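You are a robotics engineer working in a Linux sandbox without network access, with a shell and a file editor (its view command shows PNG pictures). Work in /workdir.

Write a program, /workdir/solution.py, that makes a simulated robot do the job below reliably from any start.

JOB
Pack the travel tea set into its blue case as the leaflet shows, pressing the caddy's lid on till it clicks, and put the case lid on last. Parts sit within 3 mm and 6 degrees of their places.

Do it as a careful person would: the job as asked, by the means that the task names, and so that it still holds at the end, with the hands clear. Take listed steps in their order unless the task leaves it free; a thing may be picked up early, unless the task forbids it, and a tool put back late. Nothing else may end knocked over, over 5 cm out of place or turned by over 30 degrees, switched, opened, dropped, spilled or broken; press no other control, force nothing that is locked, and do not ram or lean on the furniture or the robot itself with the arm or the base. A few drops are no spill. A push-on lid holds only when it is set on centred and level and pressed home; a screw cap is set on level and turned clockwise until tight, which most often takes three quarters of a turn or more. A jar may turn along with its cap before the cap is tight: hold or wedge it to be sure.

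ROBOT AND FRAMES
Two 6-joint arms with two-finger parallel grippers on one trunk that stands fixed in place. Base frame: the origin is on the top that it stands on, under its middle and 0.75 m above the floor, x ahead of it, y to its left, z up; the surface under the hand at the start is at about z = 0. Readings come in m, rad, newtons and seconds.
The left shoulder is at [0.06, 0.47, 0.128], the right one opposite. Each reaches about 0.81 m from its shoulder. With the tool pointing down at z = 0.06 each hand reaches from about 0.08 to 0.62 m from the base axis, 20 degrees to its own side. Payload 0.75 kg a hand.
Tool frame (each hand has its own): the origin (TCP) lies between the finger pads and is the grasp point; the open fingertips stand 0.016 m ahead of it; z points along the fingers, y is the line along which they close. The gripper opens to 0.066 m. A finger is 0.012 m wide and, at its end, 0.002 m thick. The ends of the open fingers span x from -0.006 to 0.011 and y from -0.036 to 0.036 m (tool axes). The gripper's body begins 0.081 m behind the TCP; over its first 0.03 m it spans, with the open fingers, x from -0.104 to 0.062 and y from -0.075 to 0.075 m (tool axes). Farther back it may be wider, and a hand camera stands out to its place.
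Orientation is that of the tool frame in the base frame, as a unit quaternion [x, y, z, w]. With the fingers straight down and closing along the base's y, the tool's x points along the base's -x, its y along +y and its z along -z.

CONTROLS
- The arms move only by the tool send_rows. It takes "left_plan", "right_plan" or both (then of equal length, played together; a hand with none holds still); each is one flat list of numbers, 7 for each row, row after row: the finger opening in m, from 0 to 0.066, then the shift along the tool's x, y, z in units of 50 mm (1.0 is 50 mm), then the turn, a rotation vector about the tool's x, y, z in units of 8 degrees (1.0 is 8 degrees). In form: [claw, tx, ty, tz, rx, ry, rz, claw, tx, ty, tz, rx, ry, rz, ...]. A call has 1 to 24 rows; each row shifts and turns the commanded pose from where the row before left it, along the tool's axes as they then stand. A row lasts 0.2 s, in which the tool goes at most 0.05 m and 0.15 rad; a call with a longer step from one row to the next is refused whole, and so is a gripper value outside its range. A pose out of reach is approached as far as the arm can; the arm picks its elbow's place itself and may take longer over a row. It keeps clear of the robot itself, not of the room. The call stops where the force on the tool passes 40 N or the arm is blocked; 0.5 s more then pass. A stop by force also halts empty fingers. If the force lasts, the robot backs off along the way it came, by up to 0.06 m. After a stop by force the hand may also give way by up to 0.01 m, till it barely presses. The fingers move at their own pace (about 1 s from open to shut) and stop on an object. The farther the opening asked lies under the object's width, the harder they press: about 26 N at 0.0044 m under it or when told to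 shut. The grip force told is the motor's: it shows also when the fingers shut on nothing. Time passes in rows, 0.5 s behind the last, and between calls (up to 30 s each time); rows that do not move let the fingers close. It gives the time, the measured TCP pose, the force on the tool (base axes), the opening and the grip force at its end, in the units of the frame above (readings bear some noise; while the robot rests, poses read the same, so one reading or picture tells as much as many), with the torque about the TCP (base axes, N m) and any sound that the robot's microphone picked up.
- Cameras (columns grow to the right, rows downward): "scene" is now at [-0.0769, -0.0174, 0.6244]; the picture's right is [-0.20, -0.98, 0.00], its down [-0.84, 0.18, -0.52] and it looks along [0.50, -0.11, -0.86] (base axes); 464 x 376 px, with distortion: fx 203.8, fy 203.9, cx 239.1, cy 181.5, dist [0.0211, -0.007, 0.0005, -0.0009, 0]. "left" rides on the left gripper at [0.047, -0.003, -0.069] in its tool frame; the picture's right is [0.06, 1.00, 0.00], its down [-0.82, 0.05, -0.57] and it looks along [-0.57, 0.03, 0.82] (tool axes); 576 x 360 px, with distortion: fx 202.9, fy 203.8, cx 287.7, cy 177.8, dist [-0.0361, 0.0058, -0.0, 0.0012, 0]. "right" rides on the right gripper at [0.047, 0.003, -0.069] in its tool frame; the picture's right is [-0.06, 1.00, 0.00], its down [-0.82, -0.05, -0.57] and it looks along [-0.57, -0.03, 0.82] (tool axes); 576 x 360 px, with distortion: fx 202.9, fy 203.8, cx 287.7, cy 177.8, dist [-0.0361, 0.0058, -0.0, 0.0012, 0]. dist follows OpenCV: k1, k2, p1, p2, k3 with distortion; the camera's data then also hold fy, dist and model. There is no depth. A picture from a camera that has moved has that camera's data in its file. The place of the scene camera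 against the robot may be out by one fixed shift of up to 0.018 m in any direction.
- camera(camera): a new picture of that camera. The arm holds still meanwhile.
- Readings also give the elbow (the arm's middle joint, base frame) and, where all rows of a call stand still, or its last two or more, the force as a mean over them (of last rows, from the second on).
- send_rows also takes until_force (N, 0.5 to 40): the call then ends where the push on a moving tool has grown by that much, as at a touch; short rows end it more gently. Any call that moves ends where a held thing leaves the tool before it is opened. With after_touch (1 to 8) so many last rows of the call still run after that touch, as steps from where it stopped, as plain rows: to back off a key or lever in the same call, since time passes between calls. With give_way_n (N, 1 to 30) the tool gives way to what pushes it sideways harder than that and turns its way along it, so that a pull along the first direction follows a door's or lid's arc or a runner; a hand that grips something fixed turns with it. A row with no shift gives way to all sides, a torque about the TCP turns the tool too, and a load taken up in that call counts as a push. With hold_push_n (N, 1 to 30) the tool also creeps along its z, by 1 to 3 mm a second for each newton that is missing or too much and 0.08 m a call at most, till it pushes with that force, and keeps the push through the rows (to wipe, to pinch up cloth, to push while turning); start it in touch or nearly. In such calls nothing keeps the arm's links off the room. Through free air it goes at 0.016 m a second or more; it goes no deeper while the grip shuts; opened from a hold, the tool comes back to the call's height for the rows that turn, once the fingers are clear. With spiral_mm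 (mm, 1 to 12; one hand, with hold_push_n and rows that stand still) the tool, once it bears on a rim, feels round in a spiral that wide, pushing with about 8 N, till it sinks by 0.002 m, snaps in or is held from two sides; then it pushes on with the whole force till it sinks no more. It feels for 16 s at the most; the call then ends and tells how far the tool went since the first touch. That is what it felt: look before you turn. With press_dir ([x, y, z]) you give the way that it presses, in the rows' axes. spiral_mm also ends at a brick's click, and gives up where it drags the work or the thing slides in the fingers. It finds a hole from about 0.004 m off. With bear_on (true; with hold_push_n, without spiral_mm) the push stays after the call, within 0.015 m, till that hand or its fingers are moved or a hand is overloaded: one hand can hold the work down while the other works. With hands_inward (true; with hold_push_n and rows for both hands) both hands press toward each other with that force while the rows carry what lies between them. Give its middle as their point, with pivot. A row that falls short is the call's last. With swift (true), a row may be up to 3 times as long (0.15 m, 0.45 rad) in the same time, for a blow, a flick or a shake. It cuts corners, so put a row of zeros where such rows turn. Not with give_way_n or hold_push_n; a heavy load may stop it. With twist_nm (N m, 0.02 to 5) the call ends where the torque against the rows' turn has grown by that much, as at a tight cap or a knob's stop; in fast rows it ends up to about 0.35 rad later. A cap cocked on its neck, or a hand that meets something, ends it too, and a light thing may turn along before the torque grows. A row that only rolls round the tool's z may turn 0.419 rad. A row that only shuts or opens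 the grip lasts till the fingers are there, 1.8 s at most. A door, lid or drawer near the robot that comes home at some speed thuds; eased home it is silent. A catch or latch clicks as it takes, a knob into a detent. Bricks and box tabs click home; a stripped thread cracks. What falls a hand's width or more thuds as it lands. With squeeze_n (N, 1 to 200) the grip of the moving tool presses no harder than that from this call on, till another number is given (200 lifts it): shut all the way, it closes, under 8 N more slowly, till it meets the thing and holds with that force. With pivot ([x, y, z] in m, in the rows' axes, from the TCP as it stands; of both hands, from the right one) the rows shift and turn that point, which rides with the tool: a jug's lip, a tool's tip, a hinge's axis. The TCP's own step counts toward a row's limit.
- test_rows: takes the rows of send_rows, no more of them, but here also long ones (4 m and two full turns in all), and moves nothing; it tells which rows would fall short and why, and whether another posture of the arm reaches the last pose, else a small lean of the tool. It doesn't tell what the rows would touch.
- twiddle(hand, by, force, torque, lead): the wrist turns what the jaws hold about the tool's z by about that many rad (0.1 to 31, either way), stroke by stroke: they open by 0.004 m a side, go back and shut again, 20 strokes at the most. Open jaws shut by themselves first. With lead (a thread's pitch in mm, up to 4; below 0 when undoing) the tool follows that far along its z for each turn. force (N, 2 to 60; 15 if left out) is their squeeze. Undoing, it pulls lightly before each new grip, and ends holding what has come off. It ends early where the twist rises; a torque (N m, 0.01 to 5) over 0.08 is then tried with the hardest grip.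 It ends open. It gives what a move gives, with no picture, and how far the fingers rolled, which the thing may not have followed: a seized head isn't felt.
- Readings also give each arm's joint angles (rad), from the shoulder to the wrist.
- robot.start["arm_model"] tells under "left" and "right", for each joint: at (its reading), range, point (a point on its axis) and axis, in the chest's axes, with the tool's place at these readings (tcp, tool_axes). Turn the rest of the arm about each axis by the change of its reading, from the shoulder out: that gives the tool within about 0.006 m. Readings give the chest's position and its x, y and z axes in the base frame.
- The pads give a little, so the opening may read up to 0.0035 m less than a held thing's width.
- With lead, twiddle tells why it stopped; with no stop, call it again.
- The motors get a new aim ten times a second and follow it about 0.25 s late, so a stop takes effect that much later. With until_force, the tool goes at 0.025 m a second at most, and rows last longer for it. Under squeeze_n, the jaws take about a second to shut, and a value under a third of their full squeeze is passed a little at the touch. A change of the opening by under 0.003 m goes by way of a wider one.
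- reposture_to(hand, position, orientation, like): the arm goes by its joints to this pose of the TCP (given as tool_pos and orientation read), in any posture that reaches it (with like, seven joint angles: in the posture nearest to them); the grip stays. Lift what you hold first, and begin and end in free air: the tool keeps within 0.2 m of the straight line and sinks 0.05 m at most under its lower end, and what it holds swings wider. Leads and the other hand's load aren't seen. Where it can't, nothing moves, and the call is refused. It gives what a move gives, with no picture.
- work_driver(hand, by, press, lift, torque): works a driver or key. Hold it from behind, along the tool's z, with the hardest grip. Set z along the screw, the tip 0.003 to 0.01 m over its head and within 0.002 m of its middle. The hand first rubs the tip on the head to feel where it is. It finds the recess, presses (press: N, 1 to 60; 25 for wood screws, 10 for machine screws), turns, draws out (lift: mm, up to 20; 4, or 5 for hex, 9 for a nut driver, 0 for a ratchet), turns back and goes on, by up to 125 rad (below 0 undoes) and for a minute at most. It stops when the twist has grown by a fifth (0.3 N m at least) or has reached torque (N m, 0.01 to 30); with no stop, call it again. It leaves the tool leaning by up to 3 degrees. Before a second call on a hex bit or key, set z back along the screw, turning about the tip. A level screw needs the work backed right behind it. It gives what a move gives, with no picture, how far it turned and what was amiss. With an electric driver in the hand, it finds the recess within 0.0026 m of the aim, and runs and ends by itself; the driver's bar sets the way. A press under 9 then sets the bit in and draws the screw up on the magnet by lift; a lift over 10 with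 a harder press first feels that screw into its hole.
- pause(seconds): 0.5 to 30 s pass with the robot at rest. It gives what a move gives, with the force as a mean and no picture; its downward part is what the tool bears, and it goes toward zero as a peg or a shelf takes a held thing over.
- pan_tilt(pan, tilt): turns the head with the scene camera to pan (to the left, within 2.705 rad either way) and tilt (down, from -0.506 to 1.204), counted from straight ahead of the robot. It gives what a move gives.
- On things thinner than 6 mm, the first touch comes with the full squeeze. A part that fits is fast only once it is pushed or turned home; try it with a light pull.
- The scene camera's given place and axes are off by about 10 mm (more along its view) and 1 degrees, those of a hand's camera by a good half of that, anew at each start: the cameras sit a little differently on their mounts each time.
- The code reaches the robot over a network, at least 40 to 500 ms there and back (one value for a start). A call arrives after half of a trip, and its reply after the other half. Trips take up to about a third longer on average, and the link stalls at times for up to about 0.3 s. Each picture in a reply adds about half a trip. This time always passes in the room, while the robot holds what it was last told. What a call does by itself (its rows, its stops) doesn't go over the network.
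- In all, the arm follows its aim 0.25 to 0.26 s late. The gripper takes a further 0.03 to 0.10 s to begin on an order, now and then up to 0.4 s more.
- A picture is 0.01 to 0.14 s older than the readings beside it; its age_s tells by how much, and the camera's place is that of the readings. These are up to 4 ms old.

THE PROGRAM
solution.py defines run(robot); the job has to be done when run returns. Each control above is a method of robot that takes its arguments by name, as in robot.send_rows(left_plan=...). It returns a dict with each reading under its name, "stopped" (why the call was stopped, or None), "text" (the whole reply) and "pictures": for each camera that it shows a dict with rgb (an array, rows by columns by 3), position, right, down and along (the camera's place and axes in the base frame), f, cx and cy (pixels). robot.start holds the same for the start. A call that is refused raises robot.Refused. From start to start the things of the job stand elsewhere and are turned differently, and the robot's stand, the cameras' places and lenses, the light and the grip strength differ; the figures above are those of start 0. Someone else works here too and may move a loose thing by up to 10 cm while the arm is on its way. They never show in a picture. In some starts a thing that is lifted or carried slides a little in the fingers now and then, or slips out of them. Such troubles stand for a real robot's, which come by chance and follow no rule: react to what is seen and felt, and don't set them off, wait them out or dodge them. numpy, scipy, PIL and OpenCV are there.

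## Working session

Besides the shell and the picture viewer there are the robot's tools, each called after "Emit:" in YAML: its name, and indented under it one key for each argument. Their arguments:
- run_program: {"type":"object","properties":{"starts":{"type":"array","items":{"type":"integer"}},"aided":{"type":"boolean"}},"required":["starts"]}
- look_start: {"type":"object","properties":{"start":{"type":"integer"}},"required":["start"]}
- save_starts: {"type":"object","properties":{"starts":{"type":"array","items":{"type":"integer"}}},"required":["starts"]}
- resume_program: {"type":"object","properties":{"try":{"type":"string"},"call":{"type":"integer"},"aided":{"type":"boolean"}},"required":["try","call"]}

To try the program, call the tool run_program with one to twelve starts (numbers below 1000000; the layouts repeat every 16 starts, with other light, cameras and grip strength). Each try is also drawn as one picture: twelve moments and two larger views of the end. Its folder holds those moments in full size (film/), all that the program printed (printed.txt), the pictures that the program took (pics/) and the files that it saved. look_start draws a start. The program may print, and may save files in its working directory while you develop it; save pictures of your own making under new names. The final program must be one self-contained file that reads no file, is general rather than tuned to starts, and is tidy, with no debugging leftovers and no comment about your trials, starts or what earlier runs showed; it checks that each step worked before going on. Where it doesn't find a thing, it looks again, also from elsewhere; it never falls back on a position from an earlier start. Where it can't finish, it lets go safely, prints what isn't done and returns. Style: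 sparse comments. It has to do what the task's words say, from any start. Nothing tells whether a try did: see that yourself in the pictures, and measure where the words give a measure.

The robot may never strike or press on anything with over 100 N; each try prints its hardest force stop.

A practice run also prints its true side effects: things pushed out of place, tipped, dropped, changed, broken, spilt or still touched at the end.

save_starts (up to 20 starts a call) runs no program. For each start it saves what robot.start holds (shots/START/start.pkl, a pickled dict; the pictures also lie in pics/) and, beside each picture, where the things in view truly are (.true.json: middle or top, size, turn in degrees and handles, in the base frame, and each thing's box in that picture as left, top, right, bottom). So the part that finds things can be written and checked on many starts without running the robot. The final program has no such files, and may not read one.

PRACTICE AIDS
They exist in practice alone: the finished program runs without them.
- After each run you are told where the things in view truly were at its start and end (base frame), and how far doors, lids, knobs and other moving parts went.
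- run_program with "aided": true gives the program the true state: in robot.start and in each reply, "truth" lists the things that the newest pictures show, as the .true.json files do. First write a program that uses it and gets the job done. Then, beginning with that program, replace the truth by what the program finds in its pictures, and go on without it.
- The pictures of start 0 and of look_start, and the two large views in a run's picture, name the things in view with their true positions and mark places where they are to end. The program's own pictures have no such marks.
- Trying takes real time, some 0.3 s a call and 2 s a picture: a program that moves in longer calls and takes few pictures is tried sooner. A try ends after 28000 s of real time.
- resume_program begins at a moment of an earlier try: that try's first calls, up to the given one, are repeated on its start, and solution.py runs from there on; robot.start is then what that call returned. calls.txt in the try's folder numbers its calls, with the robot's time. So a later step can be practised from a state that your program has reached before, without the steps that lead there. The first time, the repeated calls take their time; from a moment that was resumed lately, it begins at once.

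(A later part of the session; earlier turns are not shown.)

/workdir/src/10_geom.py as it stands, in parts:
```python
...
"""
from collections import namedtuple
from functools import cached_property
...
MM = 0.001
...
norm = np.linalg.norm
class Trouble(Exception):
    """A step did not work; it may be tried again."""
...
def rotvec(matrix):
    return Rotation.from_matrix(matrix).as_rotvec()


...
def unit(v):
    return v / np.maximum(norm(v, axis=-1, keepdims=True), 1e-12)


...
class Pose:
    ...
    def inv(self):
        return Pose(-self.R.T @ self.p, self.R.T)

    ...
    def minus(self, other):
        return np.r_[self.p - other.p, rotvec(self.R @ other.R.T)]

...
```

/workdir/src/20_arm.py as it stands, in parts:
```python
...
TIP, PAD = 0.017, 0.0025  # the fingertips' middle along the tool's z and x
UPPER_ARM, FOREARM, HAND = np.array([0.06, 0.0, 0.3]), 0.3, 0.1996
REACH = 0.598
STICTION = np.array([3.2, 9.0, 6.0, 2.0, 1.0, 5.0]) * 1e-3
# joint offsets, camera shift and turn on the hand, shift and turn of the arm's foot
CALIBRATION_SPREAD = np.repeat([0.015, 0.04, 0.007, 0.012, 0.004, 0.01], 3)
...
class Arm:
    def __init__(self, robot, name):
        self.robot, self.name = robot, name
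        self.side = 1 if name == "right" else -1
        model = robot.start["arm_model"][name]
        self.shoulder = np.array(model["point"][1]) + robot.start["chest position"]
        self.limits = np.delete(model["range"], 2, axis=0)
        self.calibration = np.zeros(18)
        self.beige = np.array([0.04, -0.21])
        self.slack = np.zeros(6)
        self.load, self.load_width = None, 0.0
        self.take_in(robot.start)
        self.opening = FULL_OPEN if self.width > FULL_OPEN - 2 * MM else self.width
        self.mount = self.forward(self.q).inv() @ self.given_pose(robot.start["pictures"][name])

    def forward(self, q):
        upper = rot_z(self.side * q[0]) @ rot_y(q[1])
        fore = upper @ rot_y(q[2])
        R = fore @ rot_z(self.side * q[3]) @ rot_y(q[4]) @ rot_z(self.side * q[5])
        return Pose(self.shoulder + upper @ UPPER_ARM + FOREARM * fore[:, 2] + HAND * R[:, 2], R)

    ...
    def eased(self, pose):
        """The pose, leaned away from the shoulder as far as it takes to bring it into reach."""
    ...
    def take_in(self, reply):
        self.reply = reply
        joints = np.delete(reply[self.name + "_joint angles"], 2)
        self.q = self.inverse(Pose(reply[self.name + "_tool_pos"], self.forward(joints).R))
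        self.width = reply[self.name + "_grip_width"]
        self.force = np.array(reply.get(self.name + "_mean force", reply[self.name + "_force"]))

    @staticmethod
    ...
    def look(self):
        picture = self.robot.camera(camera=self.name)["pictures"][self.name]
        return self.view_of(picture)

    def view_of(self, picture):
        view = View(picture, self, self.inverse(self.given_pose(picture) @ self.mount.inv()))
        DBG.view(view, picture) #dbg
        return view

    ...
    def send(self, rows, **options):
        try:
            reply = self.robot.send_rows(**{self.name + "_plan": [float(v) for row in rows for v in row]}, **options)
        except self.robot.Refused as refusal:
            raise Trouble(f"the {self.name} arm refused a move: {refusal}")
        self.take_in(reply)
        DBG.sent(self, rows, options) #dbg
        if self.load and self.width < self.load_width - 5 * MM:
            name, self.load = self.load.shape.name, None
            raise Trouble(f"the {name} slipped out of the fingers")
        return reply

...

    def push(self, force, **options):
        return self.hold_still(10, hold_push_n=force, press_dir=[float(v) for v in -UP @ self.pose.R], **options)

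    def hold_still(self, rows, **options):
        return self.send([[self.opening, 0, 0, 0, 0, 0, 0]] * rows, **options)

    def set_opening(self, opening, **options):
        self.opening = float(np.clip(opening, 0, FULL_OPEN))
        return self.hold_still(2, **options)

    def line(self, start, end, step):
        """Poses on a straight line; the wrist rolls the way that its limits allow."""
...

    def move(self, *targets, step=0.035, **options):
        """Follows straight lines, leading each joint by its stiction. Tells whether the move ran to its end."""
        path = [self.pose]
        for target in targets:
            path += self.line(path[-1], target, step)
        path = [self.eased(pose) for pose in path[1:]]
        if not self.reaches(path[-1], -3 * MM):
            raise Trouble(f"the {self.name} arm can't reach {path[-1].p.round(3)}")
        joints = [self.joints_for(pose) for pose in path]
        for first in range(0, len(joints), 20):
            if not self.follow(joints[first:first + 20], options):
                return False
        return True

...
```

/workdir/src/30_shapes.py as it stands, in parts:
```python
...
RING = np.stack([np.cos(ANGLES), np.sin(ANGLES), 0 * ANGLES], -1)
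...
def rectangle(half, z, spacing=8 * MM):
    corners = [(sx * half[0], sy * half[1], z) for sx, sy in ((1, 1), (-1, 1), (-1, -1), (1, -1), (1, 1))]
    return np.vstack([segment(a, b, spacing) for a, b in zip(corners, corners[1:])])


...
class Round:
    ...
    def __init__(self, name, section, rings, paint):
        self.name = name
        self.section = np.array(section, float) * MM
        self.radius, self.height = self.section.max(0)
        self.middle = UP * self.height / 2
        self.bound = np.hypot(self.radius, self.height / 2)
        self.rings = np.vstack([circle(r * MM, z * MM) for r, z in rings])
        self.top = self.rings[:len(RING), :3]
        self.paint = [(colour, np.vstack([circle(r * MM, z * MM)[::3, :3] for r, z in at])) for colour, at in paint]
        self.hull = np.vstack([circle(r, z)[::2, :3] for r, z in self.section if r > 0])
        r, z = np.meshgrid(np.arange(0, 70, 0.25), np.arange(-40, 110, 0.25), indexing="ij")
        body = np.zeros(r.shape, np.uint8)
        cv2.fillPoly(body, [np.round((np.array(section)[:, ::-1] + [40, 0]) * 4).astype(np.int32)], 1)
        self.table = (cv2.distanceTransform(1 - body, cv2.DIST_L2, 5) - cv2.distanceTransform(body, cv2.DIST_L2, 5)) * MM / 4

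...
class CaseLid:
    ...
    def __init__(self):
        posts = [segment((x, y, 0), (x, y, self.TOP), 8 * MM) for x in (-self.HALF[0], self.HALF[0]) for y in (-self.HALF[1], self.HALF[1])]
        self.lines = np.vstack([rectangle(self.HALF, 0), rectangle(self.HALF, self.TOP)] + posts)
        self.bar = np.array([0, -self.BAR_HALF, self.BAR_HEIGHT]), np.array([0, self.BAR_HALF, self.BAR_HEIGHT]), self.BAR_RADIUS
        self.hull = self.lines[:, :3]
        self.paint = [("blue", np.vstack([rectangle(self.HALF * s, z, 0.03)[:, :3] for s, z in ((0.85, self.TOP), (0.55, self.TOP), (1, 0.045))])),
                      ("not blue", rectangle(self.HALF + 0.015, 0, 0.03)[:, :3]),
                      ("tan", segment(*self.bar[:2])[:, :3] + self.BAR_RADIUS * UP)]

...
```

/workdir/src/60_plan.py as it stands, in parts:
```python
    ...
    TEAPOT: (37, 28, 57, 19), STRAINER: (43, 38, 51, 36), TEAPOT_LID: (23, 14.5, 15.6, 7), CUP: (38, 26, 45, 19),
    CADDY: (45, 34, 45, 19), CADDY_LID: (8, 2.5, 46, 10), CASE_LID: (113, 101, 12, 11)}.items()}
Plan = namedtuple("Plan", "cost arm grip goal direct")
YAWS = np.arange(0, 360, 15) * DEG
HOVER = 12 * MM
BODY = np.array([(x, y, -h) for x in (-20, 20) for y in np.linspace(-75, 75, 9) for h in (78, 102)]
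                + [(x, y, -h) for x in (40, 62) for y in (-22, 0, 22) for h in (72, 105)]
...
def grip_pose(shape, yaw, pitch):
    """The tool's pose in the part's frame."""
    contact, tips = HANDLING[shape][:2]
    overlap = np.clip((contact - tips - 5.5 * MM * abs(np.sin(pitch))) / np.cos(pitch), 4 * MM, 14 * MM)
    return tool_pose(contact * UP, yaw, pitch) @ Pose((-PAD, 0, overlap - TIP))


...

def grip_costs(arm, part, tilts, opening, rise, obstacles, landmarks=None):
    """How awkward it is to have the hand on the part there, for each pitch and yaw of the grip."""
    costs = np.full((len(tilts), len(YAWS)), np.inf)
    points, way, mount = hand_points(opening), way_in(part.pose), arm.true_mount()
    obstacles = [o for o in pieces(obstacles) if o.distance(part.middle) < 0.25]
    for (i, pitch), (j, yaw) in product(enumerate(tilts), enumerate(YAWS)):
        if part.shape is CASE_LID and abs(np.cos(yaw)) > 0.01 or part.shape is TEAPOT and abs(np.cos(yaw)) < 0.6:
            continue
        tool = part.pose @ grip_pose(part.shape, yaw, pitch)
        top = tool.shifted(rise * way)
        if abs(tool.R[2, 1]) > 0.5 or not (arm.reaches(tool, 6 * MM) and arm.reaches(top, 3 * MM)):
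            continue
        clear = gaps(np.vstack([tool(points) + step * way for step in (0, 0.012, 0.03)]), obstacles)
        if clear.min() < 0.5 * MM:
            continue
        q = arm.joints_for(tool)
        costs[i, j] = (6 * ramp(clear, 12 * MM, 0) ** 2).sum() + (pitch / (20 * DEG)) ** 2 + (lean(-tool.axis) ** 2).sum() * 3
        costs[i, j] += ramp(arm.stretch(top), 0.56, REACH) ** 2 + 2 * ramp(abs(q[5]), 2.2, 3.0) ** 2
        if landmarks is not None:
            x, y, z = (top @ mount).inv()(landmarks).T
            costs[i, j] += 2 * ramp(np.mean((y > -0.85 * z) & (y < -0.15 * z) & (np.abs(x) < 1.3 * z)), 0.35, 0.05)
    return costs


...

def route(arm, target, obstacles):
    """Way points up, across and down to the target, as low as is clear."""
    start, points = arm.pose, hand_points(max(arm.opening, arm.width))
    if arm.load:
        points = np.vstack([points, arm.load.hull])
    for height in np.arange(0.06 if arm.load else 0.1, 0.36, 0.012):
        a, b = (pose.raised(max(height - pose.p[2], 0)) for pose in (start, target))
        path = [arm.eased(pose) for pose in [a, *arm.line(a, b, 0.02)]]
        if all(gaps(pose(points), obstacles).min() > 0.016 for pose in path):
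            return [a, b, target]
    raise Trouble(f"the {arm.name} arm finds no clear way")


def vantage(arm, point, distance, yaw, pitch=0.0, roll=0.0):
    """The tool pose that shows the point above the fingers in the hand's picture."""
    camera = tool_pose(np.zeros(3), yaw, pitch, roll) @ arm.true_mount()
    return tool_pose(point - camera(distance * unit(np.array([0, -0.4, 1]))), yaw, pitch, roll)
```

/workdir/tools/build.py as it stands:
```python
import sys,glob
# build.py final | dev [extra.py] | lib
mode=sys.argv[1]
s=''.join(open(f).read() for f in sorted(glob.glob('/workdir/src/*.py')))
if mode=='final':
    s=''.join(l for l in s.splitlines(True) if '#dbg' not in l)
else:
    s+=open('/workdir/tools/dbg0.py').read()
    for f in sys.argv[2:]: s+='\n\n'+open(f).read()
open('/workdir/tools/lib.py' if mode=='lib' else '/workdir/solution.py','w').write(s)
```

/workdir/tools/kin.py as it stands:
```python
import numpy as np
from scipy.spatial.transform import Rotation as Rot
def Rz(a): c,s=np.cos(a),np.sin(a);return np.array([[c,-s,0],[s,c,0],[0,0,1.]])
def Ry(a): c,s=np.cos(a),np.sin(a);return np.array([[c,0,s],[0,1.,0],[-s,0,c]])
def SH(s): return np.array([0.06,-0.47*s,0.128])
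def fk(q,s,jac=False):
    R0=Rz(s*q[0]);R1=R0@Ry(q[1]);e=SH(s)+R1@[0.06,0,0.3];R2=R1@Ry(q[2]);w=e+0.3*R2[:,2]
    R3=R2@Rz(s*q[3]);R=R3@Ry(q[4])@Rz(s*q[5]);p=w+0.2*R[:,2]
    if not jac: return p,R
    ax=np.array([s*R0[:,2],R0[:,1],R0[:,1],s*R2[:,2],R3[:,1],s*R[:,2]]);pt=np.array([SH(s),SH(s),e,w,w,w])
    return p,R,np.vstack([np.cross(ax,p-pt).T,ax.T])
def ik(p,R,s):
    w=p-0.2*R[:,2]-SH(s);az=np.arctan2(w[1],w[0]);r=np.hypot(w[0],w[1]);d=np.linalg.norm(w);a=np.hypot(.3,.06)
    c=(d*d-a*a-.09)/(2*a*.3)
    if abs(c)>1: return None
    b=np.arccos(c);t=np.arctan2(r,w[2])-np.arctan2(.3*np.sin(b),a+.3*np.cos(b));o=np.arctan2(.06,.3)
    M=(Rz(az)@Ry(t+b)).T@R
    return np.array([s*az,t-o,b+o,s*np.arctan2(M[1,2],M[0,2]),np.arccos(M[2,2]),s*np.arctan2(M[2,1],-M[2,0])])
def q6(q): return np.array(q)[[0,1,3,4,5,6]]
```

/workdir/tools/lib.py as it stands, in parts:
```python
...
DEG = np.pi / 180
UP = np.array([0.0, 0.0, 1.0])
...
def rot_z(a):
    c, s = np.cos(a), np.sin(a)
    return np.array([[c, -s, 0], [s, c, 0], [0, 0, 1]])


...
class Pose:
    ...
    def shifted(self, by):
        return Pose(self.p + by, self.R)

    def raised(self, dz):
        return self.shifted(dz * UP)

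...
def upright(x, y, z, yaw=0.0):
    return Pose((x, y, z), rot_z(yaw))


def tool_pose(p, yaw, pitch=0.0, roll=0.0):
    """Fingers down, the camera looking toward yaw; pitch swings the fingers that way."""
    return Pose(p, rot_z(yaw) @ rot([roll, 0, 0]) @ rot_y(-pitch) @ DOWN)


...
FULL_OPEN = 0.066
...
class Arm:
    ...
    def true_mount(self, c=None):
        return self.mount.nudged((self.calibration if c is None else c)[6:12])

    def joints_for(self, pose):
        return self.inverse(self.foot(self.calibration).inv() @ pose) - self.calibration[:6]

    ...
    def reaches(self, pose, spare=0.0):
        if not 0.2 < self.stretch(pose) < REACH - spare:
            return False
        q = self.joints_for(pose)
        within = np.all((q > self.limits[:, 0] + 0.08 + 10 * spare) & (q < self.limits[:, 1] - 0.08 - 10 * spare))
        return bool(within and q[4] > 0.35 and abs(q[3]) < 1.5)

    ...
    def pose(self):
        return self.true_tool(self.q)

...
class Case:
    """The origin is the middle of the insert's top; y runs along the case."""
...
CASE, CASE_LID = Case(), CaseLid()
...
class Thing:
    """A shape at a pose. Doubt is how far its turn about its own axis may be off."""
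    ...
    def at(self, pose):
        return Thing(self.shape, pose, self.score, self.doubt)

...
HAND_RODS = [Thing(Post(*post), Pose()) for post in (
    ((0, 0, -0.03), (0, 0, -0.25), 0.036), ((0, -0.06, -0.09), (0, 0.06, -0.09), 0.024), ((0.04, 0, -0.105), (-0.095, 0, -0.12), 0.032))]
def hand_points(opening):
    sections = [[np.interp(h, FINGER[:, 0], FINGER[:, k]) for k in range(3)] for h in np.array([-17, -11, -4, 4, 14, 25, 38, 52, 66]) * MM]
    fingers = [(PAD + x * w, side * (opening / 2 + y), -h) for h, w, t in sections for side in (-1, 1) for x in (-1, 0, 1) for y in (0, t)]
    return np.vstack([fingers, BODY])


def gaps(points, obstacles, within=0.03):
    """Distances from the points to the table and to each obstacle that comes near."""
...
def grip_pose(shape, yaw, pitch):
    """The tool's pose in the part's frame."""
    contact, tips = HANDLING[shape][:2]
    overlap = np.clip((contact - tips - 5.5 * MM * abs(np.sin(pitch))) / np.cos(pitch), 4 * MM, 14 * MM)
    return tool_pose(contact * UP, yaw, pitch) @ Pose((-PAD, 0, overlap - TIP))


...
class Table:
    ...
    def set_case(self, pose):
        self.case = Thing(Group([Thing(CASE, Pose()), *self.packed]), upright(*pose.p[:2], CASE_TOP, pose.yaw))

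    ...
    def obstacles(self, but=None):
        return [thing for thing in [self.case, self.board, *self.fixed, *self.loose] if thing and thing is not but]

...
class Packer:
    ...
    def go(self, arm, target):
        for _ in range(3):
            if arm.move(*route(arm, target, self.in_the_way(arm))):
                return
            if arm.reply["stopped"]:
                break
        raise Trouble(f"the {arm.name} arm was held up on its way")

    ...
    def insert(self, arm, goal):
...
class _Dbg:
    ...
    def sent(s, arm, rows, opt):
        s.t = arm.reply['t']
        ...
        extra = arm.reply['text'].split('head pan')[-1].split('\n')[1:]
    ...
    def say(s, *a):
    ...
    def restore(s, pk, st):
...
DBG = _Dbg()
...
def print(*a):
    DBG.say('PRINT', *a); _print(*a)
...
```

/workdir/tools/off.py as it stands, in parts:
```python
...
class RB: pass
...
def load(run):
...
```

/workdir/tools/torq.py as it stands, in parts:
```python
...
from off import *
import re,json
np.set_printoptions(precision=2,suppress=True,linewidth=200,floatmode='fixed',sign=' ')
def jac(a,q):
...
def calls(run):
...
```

```bash
cd /workdir && cat >> tools/off.py <<'E'
def state(run,n=None):
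    run=glob.glob('/workdir/runs/*'+run)[-1]
    d,A=load(run);rb=RB();rb.start=d['start'];pk=Packer(rb);DBG.restore(pk,d['states'][n or max(d['states'])]);return d,pk
E
cat > /tmp/r.py <<'E'
import sys;sys.path.insert(0,'/workdir/tools')
from off import *
d,pk=state('012_start2',323);T=pk.table;R,L=pk.arms
T.loose=[]
for y0 in (-0.09,0.01):
  T.set_case(upright(0.35,y0,0))
  for hold,w in ((R,L),(L,R)):
    lid=Thing(CASE_LID,T.case.pose.raised(0.005));lid2=lid.at(lid.pose.raised(0.08))
    hands=[l.pose@grip_pose(CASE_LID,a*DEG,p*DEG) for l in (lid,lid2) for a in (90,-90) for p in (-18,0)]
    obs=T.obstacles()+[lid,lid2]+[r.at(h) for r in HAND_RODS for h in hands]
    corner=T.case.pose(np.r_[Case.INSERT*[-1,-w.side],0])
    print(y0,w.name)
    for yaw in (30,45,60):
      row=[]
      for pitch in (5,15,25):
        for dist in (0.17,0.2):
            cam=corner-dist*rot_z(yaw*DEG*w.side)[:,0]+0.075*UP
            t=tool_pose(np.zeros(3),yaw*DEG*w.side,pitch*DEG);t=t.shifted(cam-(t@w.true_mount()).p)
            q=w.joints_for(t)/DEG
            row.append('%s q3 %3.0f q4 %2.0f g%3.0f'%('Y' if w.reaches(t) else 'n',q[3],q[4],1000*gaps(t(hand_points(FULL_OPEN)),obs,0.06).min()))
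      print(' ',yaw,' | '.join(row))
E
python3 /tmp/r.py; grep -h "left the tool\|thud\|heard" runs/012*/debug.txt | cut -c1-150
```

```text
-0.09 left
  30 Y q3  -3 q4 55 g  1 | Y q3  -3 q4 54 g 15 | Y q3 -13 q4 49 g  9 | Y q3 -14 q4 48 g 25 | Y q3 -26 q4 44 g 23 | Y q3 -28 q4 44 g 37
  45 Y q3  -1 q4 53 g  2 | Y q3  -2 q4 51 g 15 | Y q3  -8 q4 43 g 10 | Y q3 -10 q4 42 g 24 | Y q3 -20 q4 35 g 23 | Y q3 -22 q4 34 g 36
  60 Y q3   1 q4 52 g  2 | Y q3   1 q4 50 g 14 | Y q3  -1 q4 41 g 10 | Y q3  -1 q4 39 g 24 | Y q3  -4 q4 30 g 24 | Y q3  -5 q4 28 g 36
-0.09 right
  30 Y q3  -1 q4 46 g  4 | Y q3  -1 q4 47 g 16 | Y q3 -11 q4 41 g 12 | Y q3 -12 q4 42 g 25 | Y q3 -25 q4 36 g 26 | Y q3 -27 q4 40 g 37
  45 Y q3   2 q4 46 g  3 | Y q3   1 q4 47 g 16 | Y q3  -2 q4 38 g 12 | Y q3  -3 q4 39 g 25 | Y q3  -9 q4 29 g 25 | n q3 -10 q4 32 g 37
  60 Y q3   4 q4 46 g  2 | Y q3   5 q4 47 g 16 | Y q3   9 q4 38 g 12 | Y q3  10 q4 40 g 25 | Y q3  17 q4 30 g 26 | n q3  19 q4 33 g 36
0.01 left
  30 Y q3  -3 q4 49 g  1 | Y q3  -3 q4 48 g 15 | Y q3 -14 q4 42 g  9 | Y q3 -15 q4 43 g 24 | Y q3 -28 q4 38 g 23 | Y q3 -30 q4 40 g 36
  45 Y q3  -1 q4 47 g  2 | Y q3  -1 q4 46 g 14 | Y q3  -7 q4 38 g 10 | Y q3  -8 q4 38 g 24 | Y q3 -18 q4 30 g 23 | Y q3 -20 q4 31 g 36
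  60 Y q3   2 q4 47 g  2 | Y q3   2 q4 46 g 15 | Y q3   3 q4 37 g 10 | Y q3   3 q4 37 g 24 | Y q3   5 q4 27 g 24 | Y q3   5 q4 27 g 36
0.01 right
  30 Y q3  -2 q4 50 g  4 | Y q3  -2 q4 49 g 16 | Y q3 -12 q4 44 g 12 | Y q3 -14 q4 44 g 25 | Y q3 -27 q4 39 g 26 | Y q3 -28 q4 40 g 36
  45 Y q3   0 q4 48 g  3 | Y q3   0 q4 47 g 16 | Y q3  -6 q4 39 g 12 | Y q3  -7 q4 39 g 25 | Y q3 -18 q4 30 g 25 | Y q3 -20 q4 31 g 36
  60 Y q3   3 q4 47 g  2 | Y q3   3 q4 46 g 16 | Y q3   3 q4 37 g 12 | Y q3   3 q4 37 g 25 | Y q3   3 q4 27 g 26 | Y q3   3 q4 27 g 36
 720    TEXT heard: snap
 984    TEXT stopped in row 9 (right hand): the held thing left the tool; the commanded pose is now the measured one
 548    TEXT heard: snap
 465    TEXT heard: snap
 505    TEXT heard: pop
 516    TEXT heard: snap
 639    TEXT heard: pop
 647    TEXT heard: snap
 196    TEXT stopped in row 8 (left hand): the held thing left the tool; the commanded pose is now the measured one
 514    TEXT heard: snap
 548    TEXT stopped in row 7 (right hand): the held thing left the tool; the commanded pose is now the measured one
 583    TEXT stopped in row 10 (right hand): the held thing left the tool; the commanded pose is now the measured one
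```

```bash
cd /workdir && grep -h "hover error" runs/012_start[1245]/debug.txt | python3 -c "
import sys,re,numpy as np
np.set_printoptions(suppress=True,precision=2)
A=np.array([[float(x) for x in re.findall(r'-?\d+\.\d+',l)] for l in sys.stdin]);print(len(A),A.mean(0),A.std(0),np.percentile(np.hypot(A[:,0],A[:,1]),[25,50,75,90,100]))"
grep -h "down True" runs/012_start[1245]/debug.txt | python3 -c "
import sys,re,numpy as np
np.set_printoptions(suppress=True,precision=2)
A=np.array([[float(x) for x in re.findall(r'-?\d+\.\d+',l)] for l in sys.stdin]);print(len(A),A.mean(0),A.std(0),np.percentile(np.hypot(A[:,0],A[:,1]),[25,50,75,90,100]))"
cat tools/anmot4.py; sed -n 77,104p runs/012_start2/debug.txt | cut -c1-150
```

```text
126 [ 0.09  0.07  0.01  0.01 -0.02  0.02] [1.04 0.9  2.08 0.28 0.25 0.19] [0.5  0.76 1.5  2.26 4.68]
105 [-0.61 -0.66  0.33  1.96  2.34  0.48] [1.05 1.27 2.65 3.65 5.7  3.52] [0.85 1.6  2.21 2.77 4.9 ]
import sys,pickle;sys.path.insert(0,'tools')
from kin import *
import cv2
np.set_printoptions(suppress=True,precision=1,linewidth=250)
D=pickle.load(open(sys.argv[1],'rb'))
img=np.full((800,1600,3),255,np.uint8)
cols=[(0,0,255),(0,160,0),(255,0,0),(200,0,200),(0,160,200),(0,0,0)]
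for n,tag in enumerate(['j0','j1','j2','j3','j4','j5','z']):
    E=[d for d in D if d['tag']==tag]
    qc=np.array([ik(d['cp'],d['cR'],1) for d in E]);q=np.array([d['q'] for d in E]);o=np.array([200+400*(n%4),200+400*(n//4)])
    cv2.line(img,(o[0]-190,o[1]),(o[0]+190,o[1]),(200,200,200));cv2.putText(img,tag,tuple(o-180),0,.7,0)
    for k in (-20,-10,10,20): cv2.line(img,(o[0]-190,o[1]+k*6),(o[0]+190,o[1]+k*6),(235,235,235))
    t=np.linspace(-190,190,len(E))
    if tag!='z':
        ref=qc[15]
        cv2.polylines(img,[np.c_[o[0]+t,o[1]-(qc[:,n]-ref[n])*6000].astype(np.int32)],False,(150,150,150))
        for j in range(6): cv2.polylines(img,[np.c_[o[0]+t,o[1]-(q[:,j]-ref[j])*6000].astype(np.int32)],False,cols[j],2 if j==n else 1)
    else:
        for j in range(6): cv2.polylines(img,[np.c_[o[0]+t,o[1]-(q[:,j]-qc[:,j])*6000].astype(np.int32)],False,cols[j],1)
        o[0]+=400
        for j in range(3): cv2.polylines(img,[np.c_[o[0]+t,o[1]-np.array([d['p'][j]-d['cp'][j] for d in E])*20000].astype(np.int32)],False,cols[j],1)
        for k in (-5,0,5): cv2.line(img,(o[0]-190,o[1]+k*20),(o[0]+190,o[1]+k*20),(200,200,200))
cv2.imwrite('v/a.png',img)
 259 checkpoint 134 cup
 259 PLAN cup at [162.0  32.6   9.3] tilt 0 right cost 1.3 pitch 0 yaw 60->120 direct
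 270   #35 look cup s=0.68 n=82 [0.0 0.5 0.0] [1.0 1.4 0.0]
 273   #36 look cup s=0.73 n=168 [-0.4 -0.1  0.6] [-0.2  1.0 -0.0]
 277    down True [-0.8  0.3 -4.3] [1.0 1.0 3.8]
 283   grasp error [0.6 1.3 3.3] width 43.60 33.20
 284   #37 hand cup s=0.66 n=64 [-0.7 -1.4  1.0] [-1.2  0.4 -0.0] [5.1 0.0 7.3]
 289   #38 hand cup s=0.68 n=66 [-0.0  0.0 -0.1] [-0.1  0.1  0.0] [ 5.1 -0.0  7.4]
 289   #38 case case s=0.56 n=186 [ 0.3 -1.0  0.4] [ 0.0 -0.1 -0.1]
 294   hover error [-1.8 -0.9 -3.3 -0.4  0.2 -0.2]
 294   #39 hand cup s=0.66 n=64 [-0.0  0.1 -0.1] [ 0.4 -0.1  0.0] [ 5.0 -0.0  7.5]
 294   #39 case case s=0.54 n=176 [ 0.3 -0.9  0.1] [-0.0  0.0 -0.0]
 300   hover error [ 0.4  0.8  2.3  0.3 -0.2  0.2]
 302    down False [-0.8 -0.9 16.8] [-5.9 -8.3 -1.9]
 304    down False [-1.7 -1.2 16.9] [-5.8 -7.0 -2.0]
 304   left 13.86
 306   #40 hand cup s=0.66 n=64 [ 0.0 -0.1  0.1] [-0.2  0.1  0.0] [ 5.1 -0.0  7.4]
 306   #40 case case s=0.52 n=175 [-0.6 -1.7  0.5] [ 0.0 -0.1 -0.4]
 311   hover error [-0.7 -0.4  1.4  0.1 -0.1  0.2]
 311   #41 hand cup s=0.70 n=68 [-0.0 -0.0 -0.0] [-0.0 -0.0  0.0] [5.1 0.0 7.4]
 311   #41 case case s=0.52 n=171 [-0.7 -1.8  0.3] [-0.0 -0.1 -0.3]
 316   hover error [-0.6 -0.2 -1.7 -0.0  0.1  0.0]
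 319    down False [-0.9 -1.3  3.0] [-1.8 -2.0 -1.2]
 321    down False [-1.1 -1.8  3.1] [5.3 6.8 1.7]
 321   left 0.16
 326   #42 set cup s=0.68 n=74 [-0.1  0.1 -0.7] [ 0.1  0.4 -0.0]
 326   #42 case case s=0.56 n=266 [-1.4 -2.7  0.7] [ 0.0 -0.1 -0.8]
 326   seated [-0.6 -0.5 -1.0] 0.75 0.00
```

```bash
cd /workdir && cp -r src /tmp/src_bak_1815 && python3 - <<'E'
import re
def sub(f,a,b,n=1):
    s=open(f).read();assert s.count(a)>=1,(f,a);open(f,'w').write(s.replace(a,b) if n==0 else s.replace(a,b,n))
f='src/20_arm.py'
sub(f,"STICTION = np.array([3.2, 9.0, 6.0, 2.0, 1.0, 5.0]) * 1e-3","STICTION = np.array([4.0, 10.5, 7.2, 2.6, 1.0, 6.0]) * 1e-3")
sub(f,"""        self.load, self.load_width = None, 0.0
""","""        self.load, self.load_width = None, 0.0
        self.clicked = False
        self.tried = []
""")
sub(f,"""        self.force = np.array(reply.get(self.name + "_mean force", reply[self.name + "_force"]))
""","""        self.force = np.array(reply.get(self.name + "_mean force", reply[self.name + "_force"])) #dbg
        self.listen(reply)

    def listen(self, reply):
        for sound in re.findall(r"snap|click|pop", " ".join(re.findall(r"heard:.*", reply.get("text", "")))):
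            self.clicked = sound != "pop"
""")
sub(f,"""        picture = self.robot.camera(camera=self.name)["pictures"][self.name]
        return self.view_of(picture)
""","""        reply = self.robot.camera(camera=self.name)
        self.listen(reply)
        DBG.reply(reply) #dbg
        return self.view_of(reply["pictures"][self.name])
""")
s=open(f).read()
s=s[:s.index("    def move(self, *targets")]+'''    def move(self, *targets, step=0.035, touching=False):
        """Follows straight lines, leading each joint by its stiction. Tells whether the move ran to its end."""
        path = [self.pose]
        for target in targets:
            path += self.line(path[-1], target, step)
        path = [self.eased(pose) for pose in path[1:]]
        if not self.reaches(path[-1], -3 * MM):
            raise Trouble(f"the {self.name} arm can't reach {path[-1].p.round(3)}")
        joints = [self.joints_for(pose) for pose in path]
        return all(self.follow(joints[first:first + 20], touching) for first in range(0, len(joints), 20))

    def follow(self, joints, touching=False):
        """In touch, what a joint lags beyond its stiction is a push, which the next move takes back."""
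        rows, slack, anchor, last = [], np.clip(self.slack, -STICTION, STICTION), self.q, self.forward(self.q)
        for q in joints:
            moved = np.abs(q - anchor) > 0.7e-3
            slack, anchor = np.where(moved, np.sign(q - anchor) * STICTION, slack), np.where(moved, q, anchor)
            aim = self.forward(q + slack - self.slack)
            step = last.inv() @ aim
            parts = int(max(norm(step.p) / 0.049, norm(rotvec(step.R)) / 0.148)) + 1
            rows += [[self.opening, *(step.p / 0.05 / parts), *(rotvec(step.R) / (8 * DEG) / parts)]] * parts
            last = aim
        for first in range(0, len(rows), 24):
            reply = self.send(rows[first:first + 24])
            if reply["stopped"] or "short by" in reply["text"]:
                return False
        DBG.calls[-1].update(goal=joints[-1], lead=slack - self.slack, slack0=self.slack, touching=touching) #dbg
        self.slack = slack + joints[-1] - self.q
        if not touching:
            self.slack = np.clip(self.slack, -STICTION, STICTION)
        return True

    def relax(self):
        if np.any(np.abs(self.slack) > STICTION + 4e-3):
            self.follow([self.q])

    def settle(self, target, tolerance, tries=4):
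        """Corrects till the fingertips, or the foot of the load, are that near their place sideways."""
        points = self.load.pose(self.load.shape.foot) if self.load else np.array([(PAD, y, TIP) for y in (-0.033, 0.033)])
        for _ in range(tries):
            error = self.pose(points) - target(points)
            if norm(error[:, :2], axis=1).max() < tolerance and np.abs(error[:, 2]).max() < 2.5 * MM or not self.move(target):
                break

    def descend(self, target, way, free):
        """Goes against the way to the target; after the free stretch in stages, so as to press only lightly on what it meets.

        Gives how much is left to go.
        """
        rest = max((self.pose.p - target.p) @ way - free, 0)
        for planned in np.linspace(rest, 0, int(rest / STAGE) + 2)[1:]:
            moved = self.move(target.shifted(planned * way), step=3 * MM, touching=True)
            left = (self.pose.p - target.p) @ way
            DBG.say('   down', planned * 1000, self.pose.minus(target)[:3] * 1000, self.force) #dbg
            if not moved or left > planned + 5.5 * MM:
                break
        self.relax()
        return left

    def press(self, depth):
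        """Presses down harder and harder, till there is a click or the aim lies that deep."""
        start = self.pose
        for by in np.arange(6 * MM, depth + MM, 6 * MM):
            if self.clicked or not self.move(start.raised(-by), step=3 * MM, touching=True):
                break
            DBG.say('   press', by * 1000, self.pose.minus(start)[:3] * 1000, self.force) #dbg
        self.relax()

    def feel_for_hole(self):
        self.hold_still(10, hold_push_n=8, spiral_mm=3, press_dir=[float(v) for v in -UP @ self.pose.R])
'''
s=s.replace('''    def push(self, force, **options):
        return self.hold_still(10, hold_push_n=force, press_dir=[float(v) for v in -UP @ self.pose.R], **options)

''','')
s=s.replace('''        DBG.sent(self, rows, options) #dbg
''','''        DBG.sent(self, rows, options) #dbg
        if reply["stopped"] or "short by" in reply["text"]:
            self.slack = np.zeros(6)
''')
s=s.replace('''    def set_opening(self, opening, **options):
        self.opening = float(np.clip(opening, 0, FULL_OPEN))
        return self.hold_still(2, **options)''','''    def set_opening(self, opening):
        self.opening = float(np.clip(opening, 0, FULL_OPEN))
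        self.hold_still(2)''')
s=s.replace("REACH = 0.598\n","REACH = 0.598\nSTAGE = 10 * MM\n")
open(f,'w').write(s)
sub('src/10_geom.py','from collections import namedtuple','import re\nfrom collections import namedtuple')
f='src/30_shapes.py'
sub(f,"""        self.top = self.rings[:len(RING), :3]
""","""        self.top, self.foot = self.rings[:len(RING), :3], self.radius * RING[::5]
""")
sub(f,"""        self.hull = self.lines[:, :3]
        self.paint = [("blue",""","""        self.hull, self.foot = self.lines[:, :3], rectangle(self.HALF, 0, 0.07)[:, :3]
        self.paint = [("blue",""")
f='src/60_plan.py'
sub(f,"CASE_LID: (113, 101, 12, 11)","CASE_LID: (113, 94, 12, 11)")
sub(f,"4 * MM, 14 * MM)","4 * MM, 17 * MM)")
sub(f,"def grip_costs(arm, part, tilts, opening, rise, obstacles, landmarks=None):","def grip_costs(arm, part, tilts, opening, rise, obstacles, landmarks=None):")
sub(f,"for step in (0, 0.012, 0.03)]), obstacles)","for step in (0, 0.012, 0.03, APPROACH)]), obstacles)")
sub(f,"HOVER = 12 * MM\n","HOVER, APPROACH = 12 * MM, 75 * MM\n")
sub(f,"""        if landmarks is not None:""","""        costs[i, j] += sum(1.5 * np.exp(-norm(tool.minus(old) / np.repeat([0.03, 0.5], 3)) ** 2) for old in arm.tried)
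        if landmarks is not None:""")
s=open(f).read()
a=s.index("def route(");b=s.index("def vantage(")
s=s[:a]+'''def route(arm, target, obstacles):
    """Way points up, across and down to the target, as low as is clear; if need be, bowed away from the robot."""
    start, points, best = arm.pose, hand_points(max(arm.opening, arm.width)), (3 * MM, None)
    if arm.load:
        points = np.vstack([points, arm.load.hull])
    for bow, height in product((0, 0.06), np.arange(0.06 if arm.load else 0.1, 0.36, 0.012)):
        a, b = (pose.raised(max(height - pose.p[2], 0)) for pose in (start, target))
        across = arm.line(a, b, 0.02)
        corners = [a, across[len(across) // 2].shifted([bow, 0, 0]), b] if bow else [a, b]
        path = [a] + [pose for here, there in zip(corners, corners[1:]) for pose in arm.line(here, there, 0.02)]
        clear = np.inf
        for pose in path:
            clear = min(clear, gaps(arm.eased(pose)(points), obstacles).min())
            if clear < best[0]:
                break
        if clear > 0.016:
            return [*corners, target]
        if clear > best[0] + 2 * MM:
            best = clear, [*corners, target]
    if best[1] is None:
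        raise Trouble(f"the {arm.name} arm finds no clear way")
    return best[1]


'''+s[b:]
s=s.replace('''def vantage(arm, point, distance, yaw, pitch=0.0, roll=0.0):
    """The tool pose that shows the point above the fingers in the hand's picture."""
    camera = tool_pose(np.zeros(3), yaw, pitch, roll) @ arm.true_mount()
    return tool_pose(point - camera(distance * unit(np.array([0, -0.4, 1]))), yaw, pitch, roll)''','''def vantage(arm, point, distance, yaw, pitch, roll, high=0.4):
    """The tool pose that shows the point that high above the middle of the hand's picture."""
    camera = tool_pose(np.zeros(3), yaw, pitch, roll) @ arm.true_mount()
    return tool_pose(point - camera(distance * unit(np.array([0, -high, 1]))), yaw, pitch, roll)''')
open(f,'w').write(s)
E
python3 - <<'E'
import numpy as np
# overlap values under the new clip
for n,(c,t) in dict(pot=(37,28),str=(43,38),plid=(23,14.5),cup=(38,26),caddy=(45,34),gold=(8,2.5),lid=(113,94)).items():
    print(n,[round(float(np.clip((c-t-5.5*abs(np.sin(p)))/np.cos(p),4,17)),1) for p in np.radians([0,9,18,27,40,50,60])])
E
```

```text
pot [9.0, 8.2, 7.7, 7.3, 7.1, 7.4, 8.5]
str [5.0, 4.2, 4.0, 4.0, 4.0, 4.0, 4.0]
plid [8.5, 7.7, 7.2, 6.7, 6.5, 6.7, 7.5]
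cup [12.0, 11.3, 10.8, 10.7, 11.0, 12.1, 14.5]
caddy [11.0, 10.3, 9.8, 9.5, 9.7, 10.6, 12.5]
gold [5.5, 4.7, 4.0, 4.0, 4.0, 4.0, 4.0]
lid [17.0, 17.0, 17.0, 17.0, 17.0, 17.0, 17.0]
```

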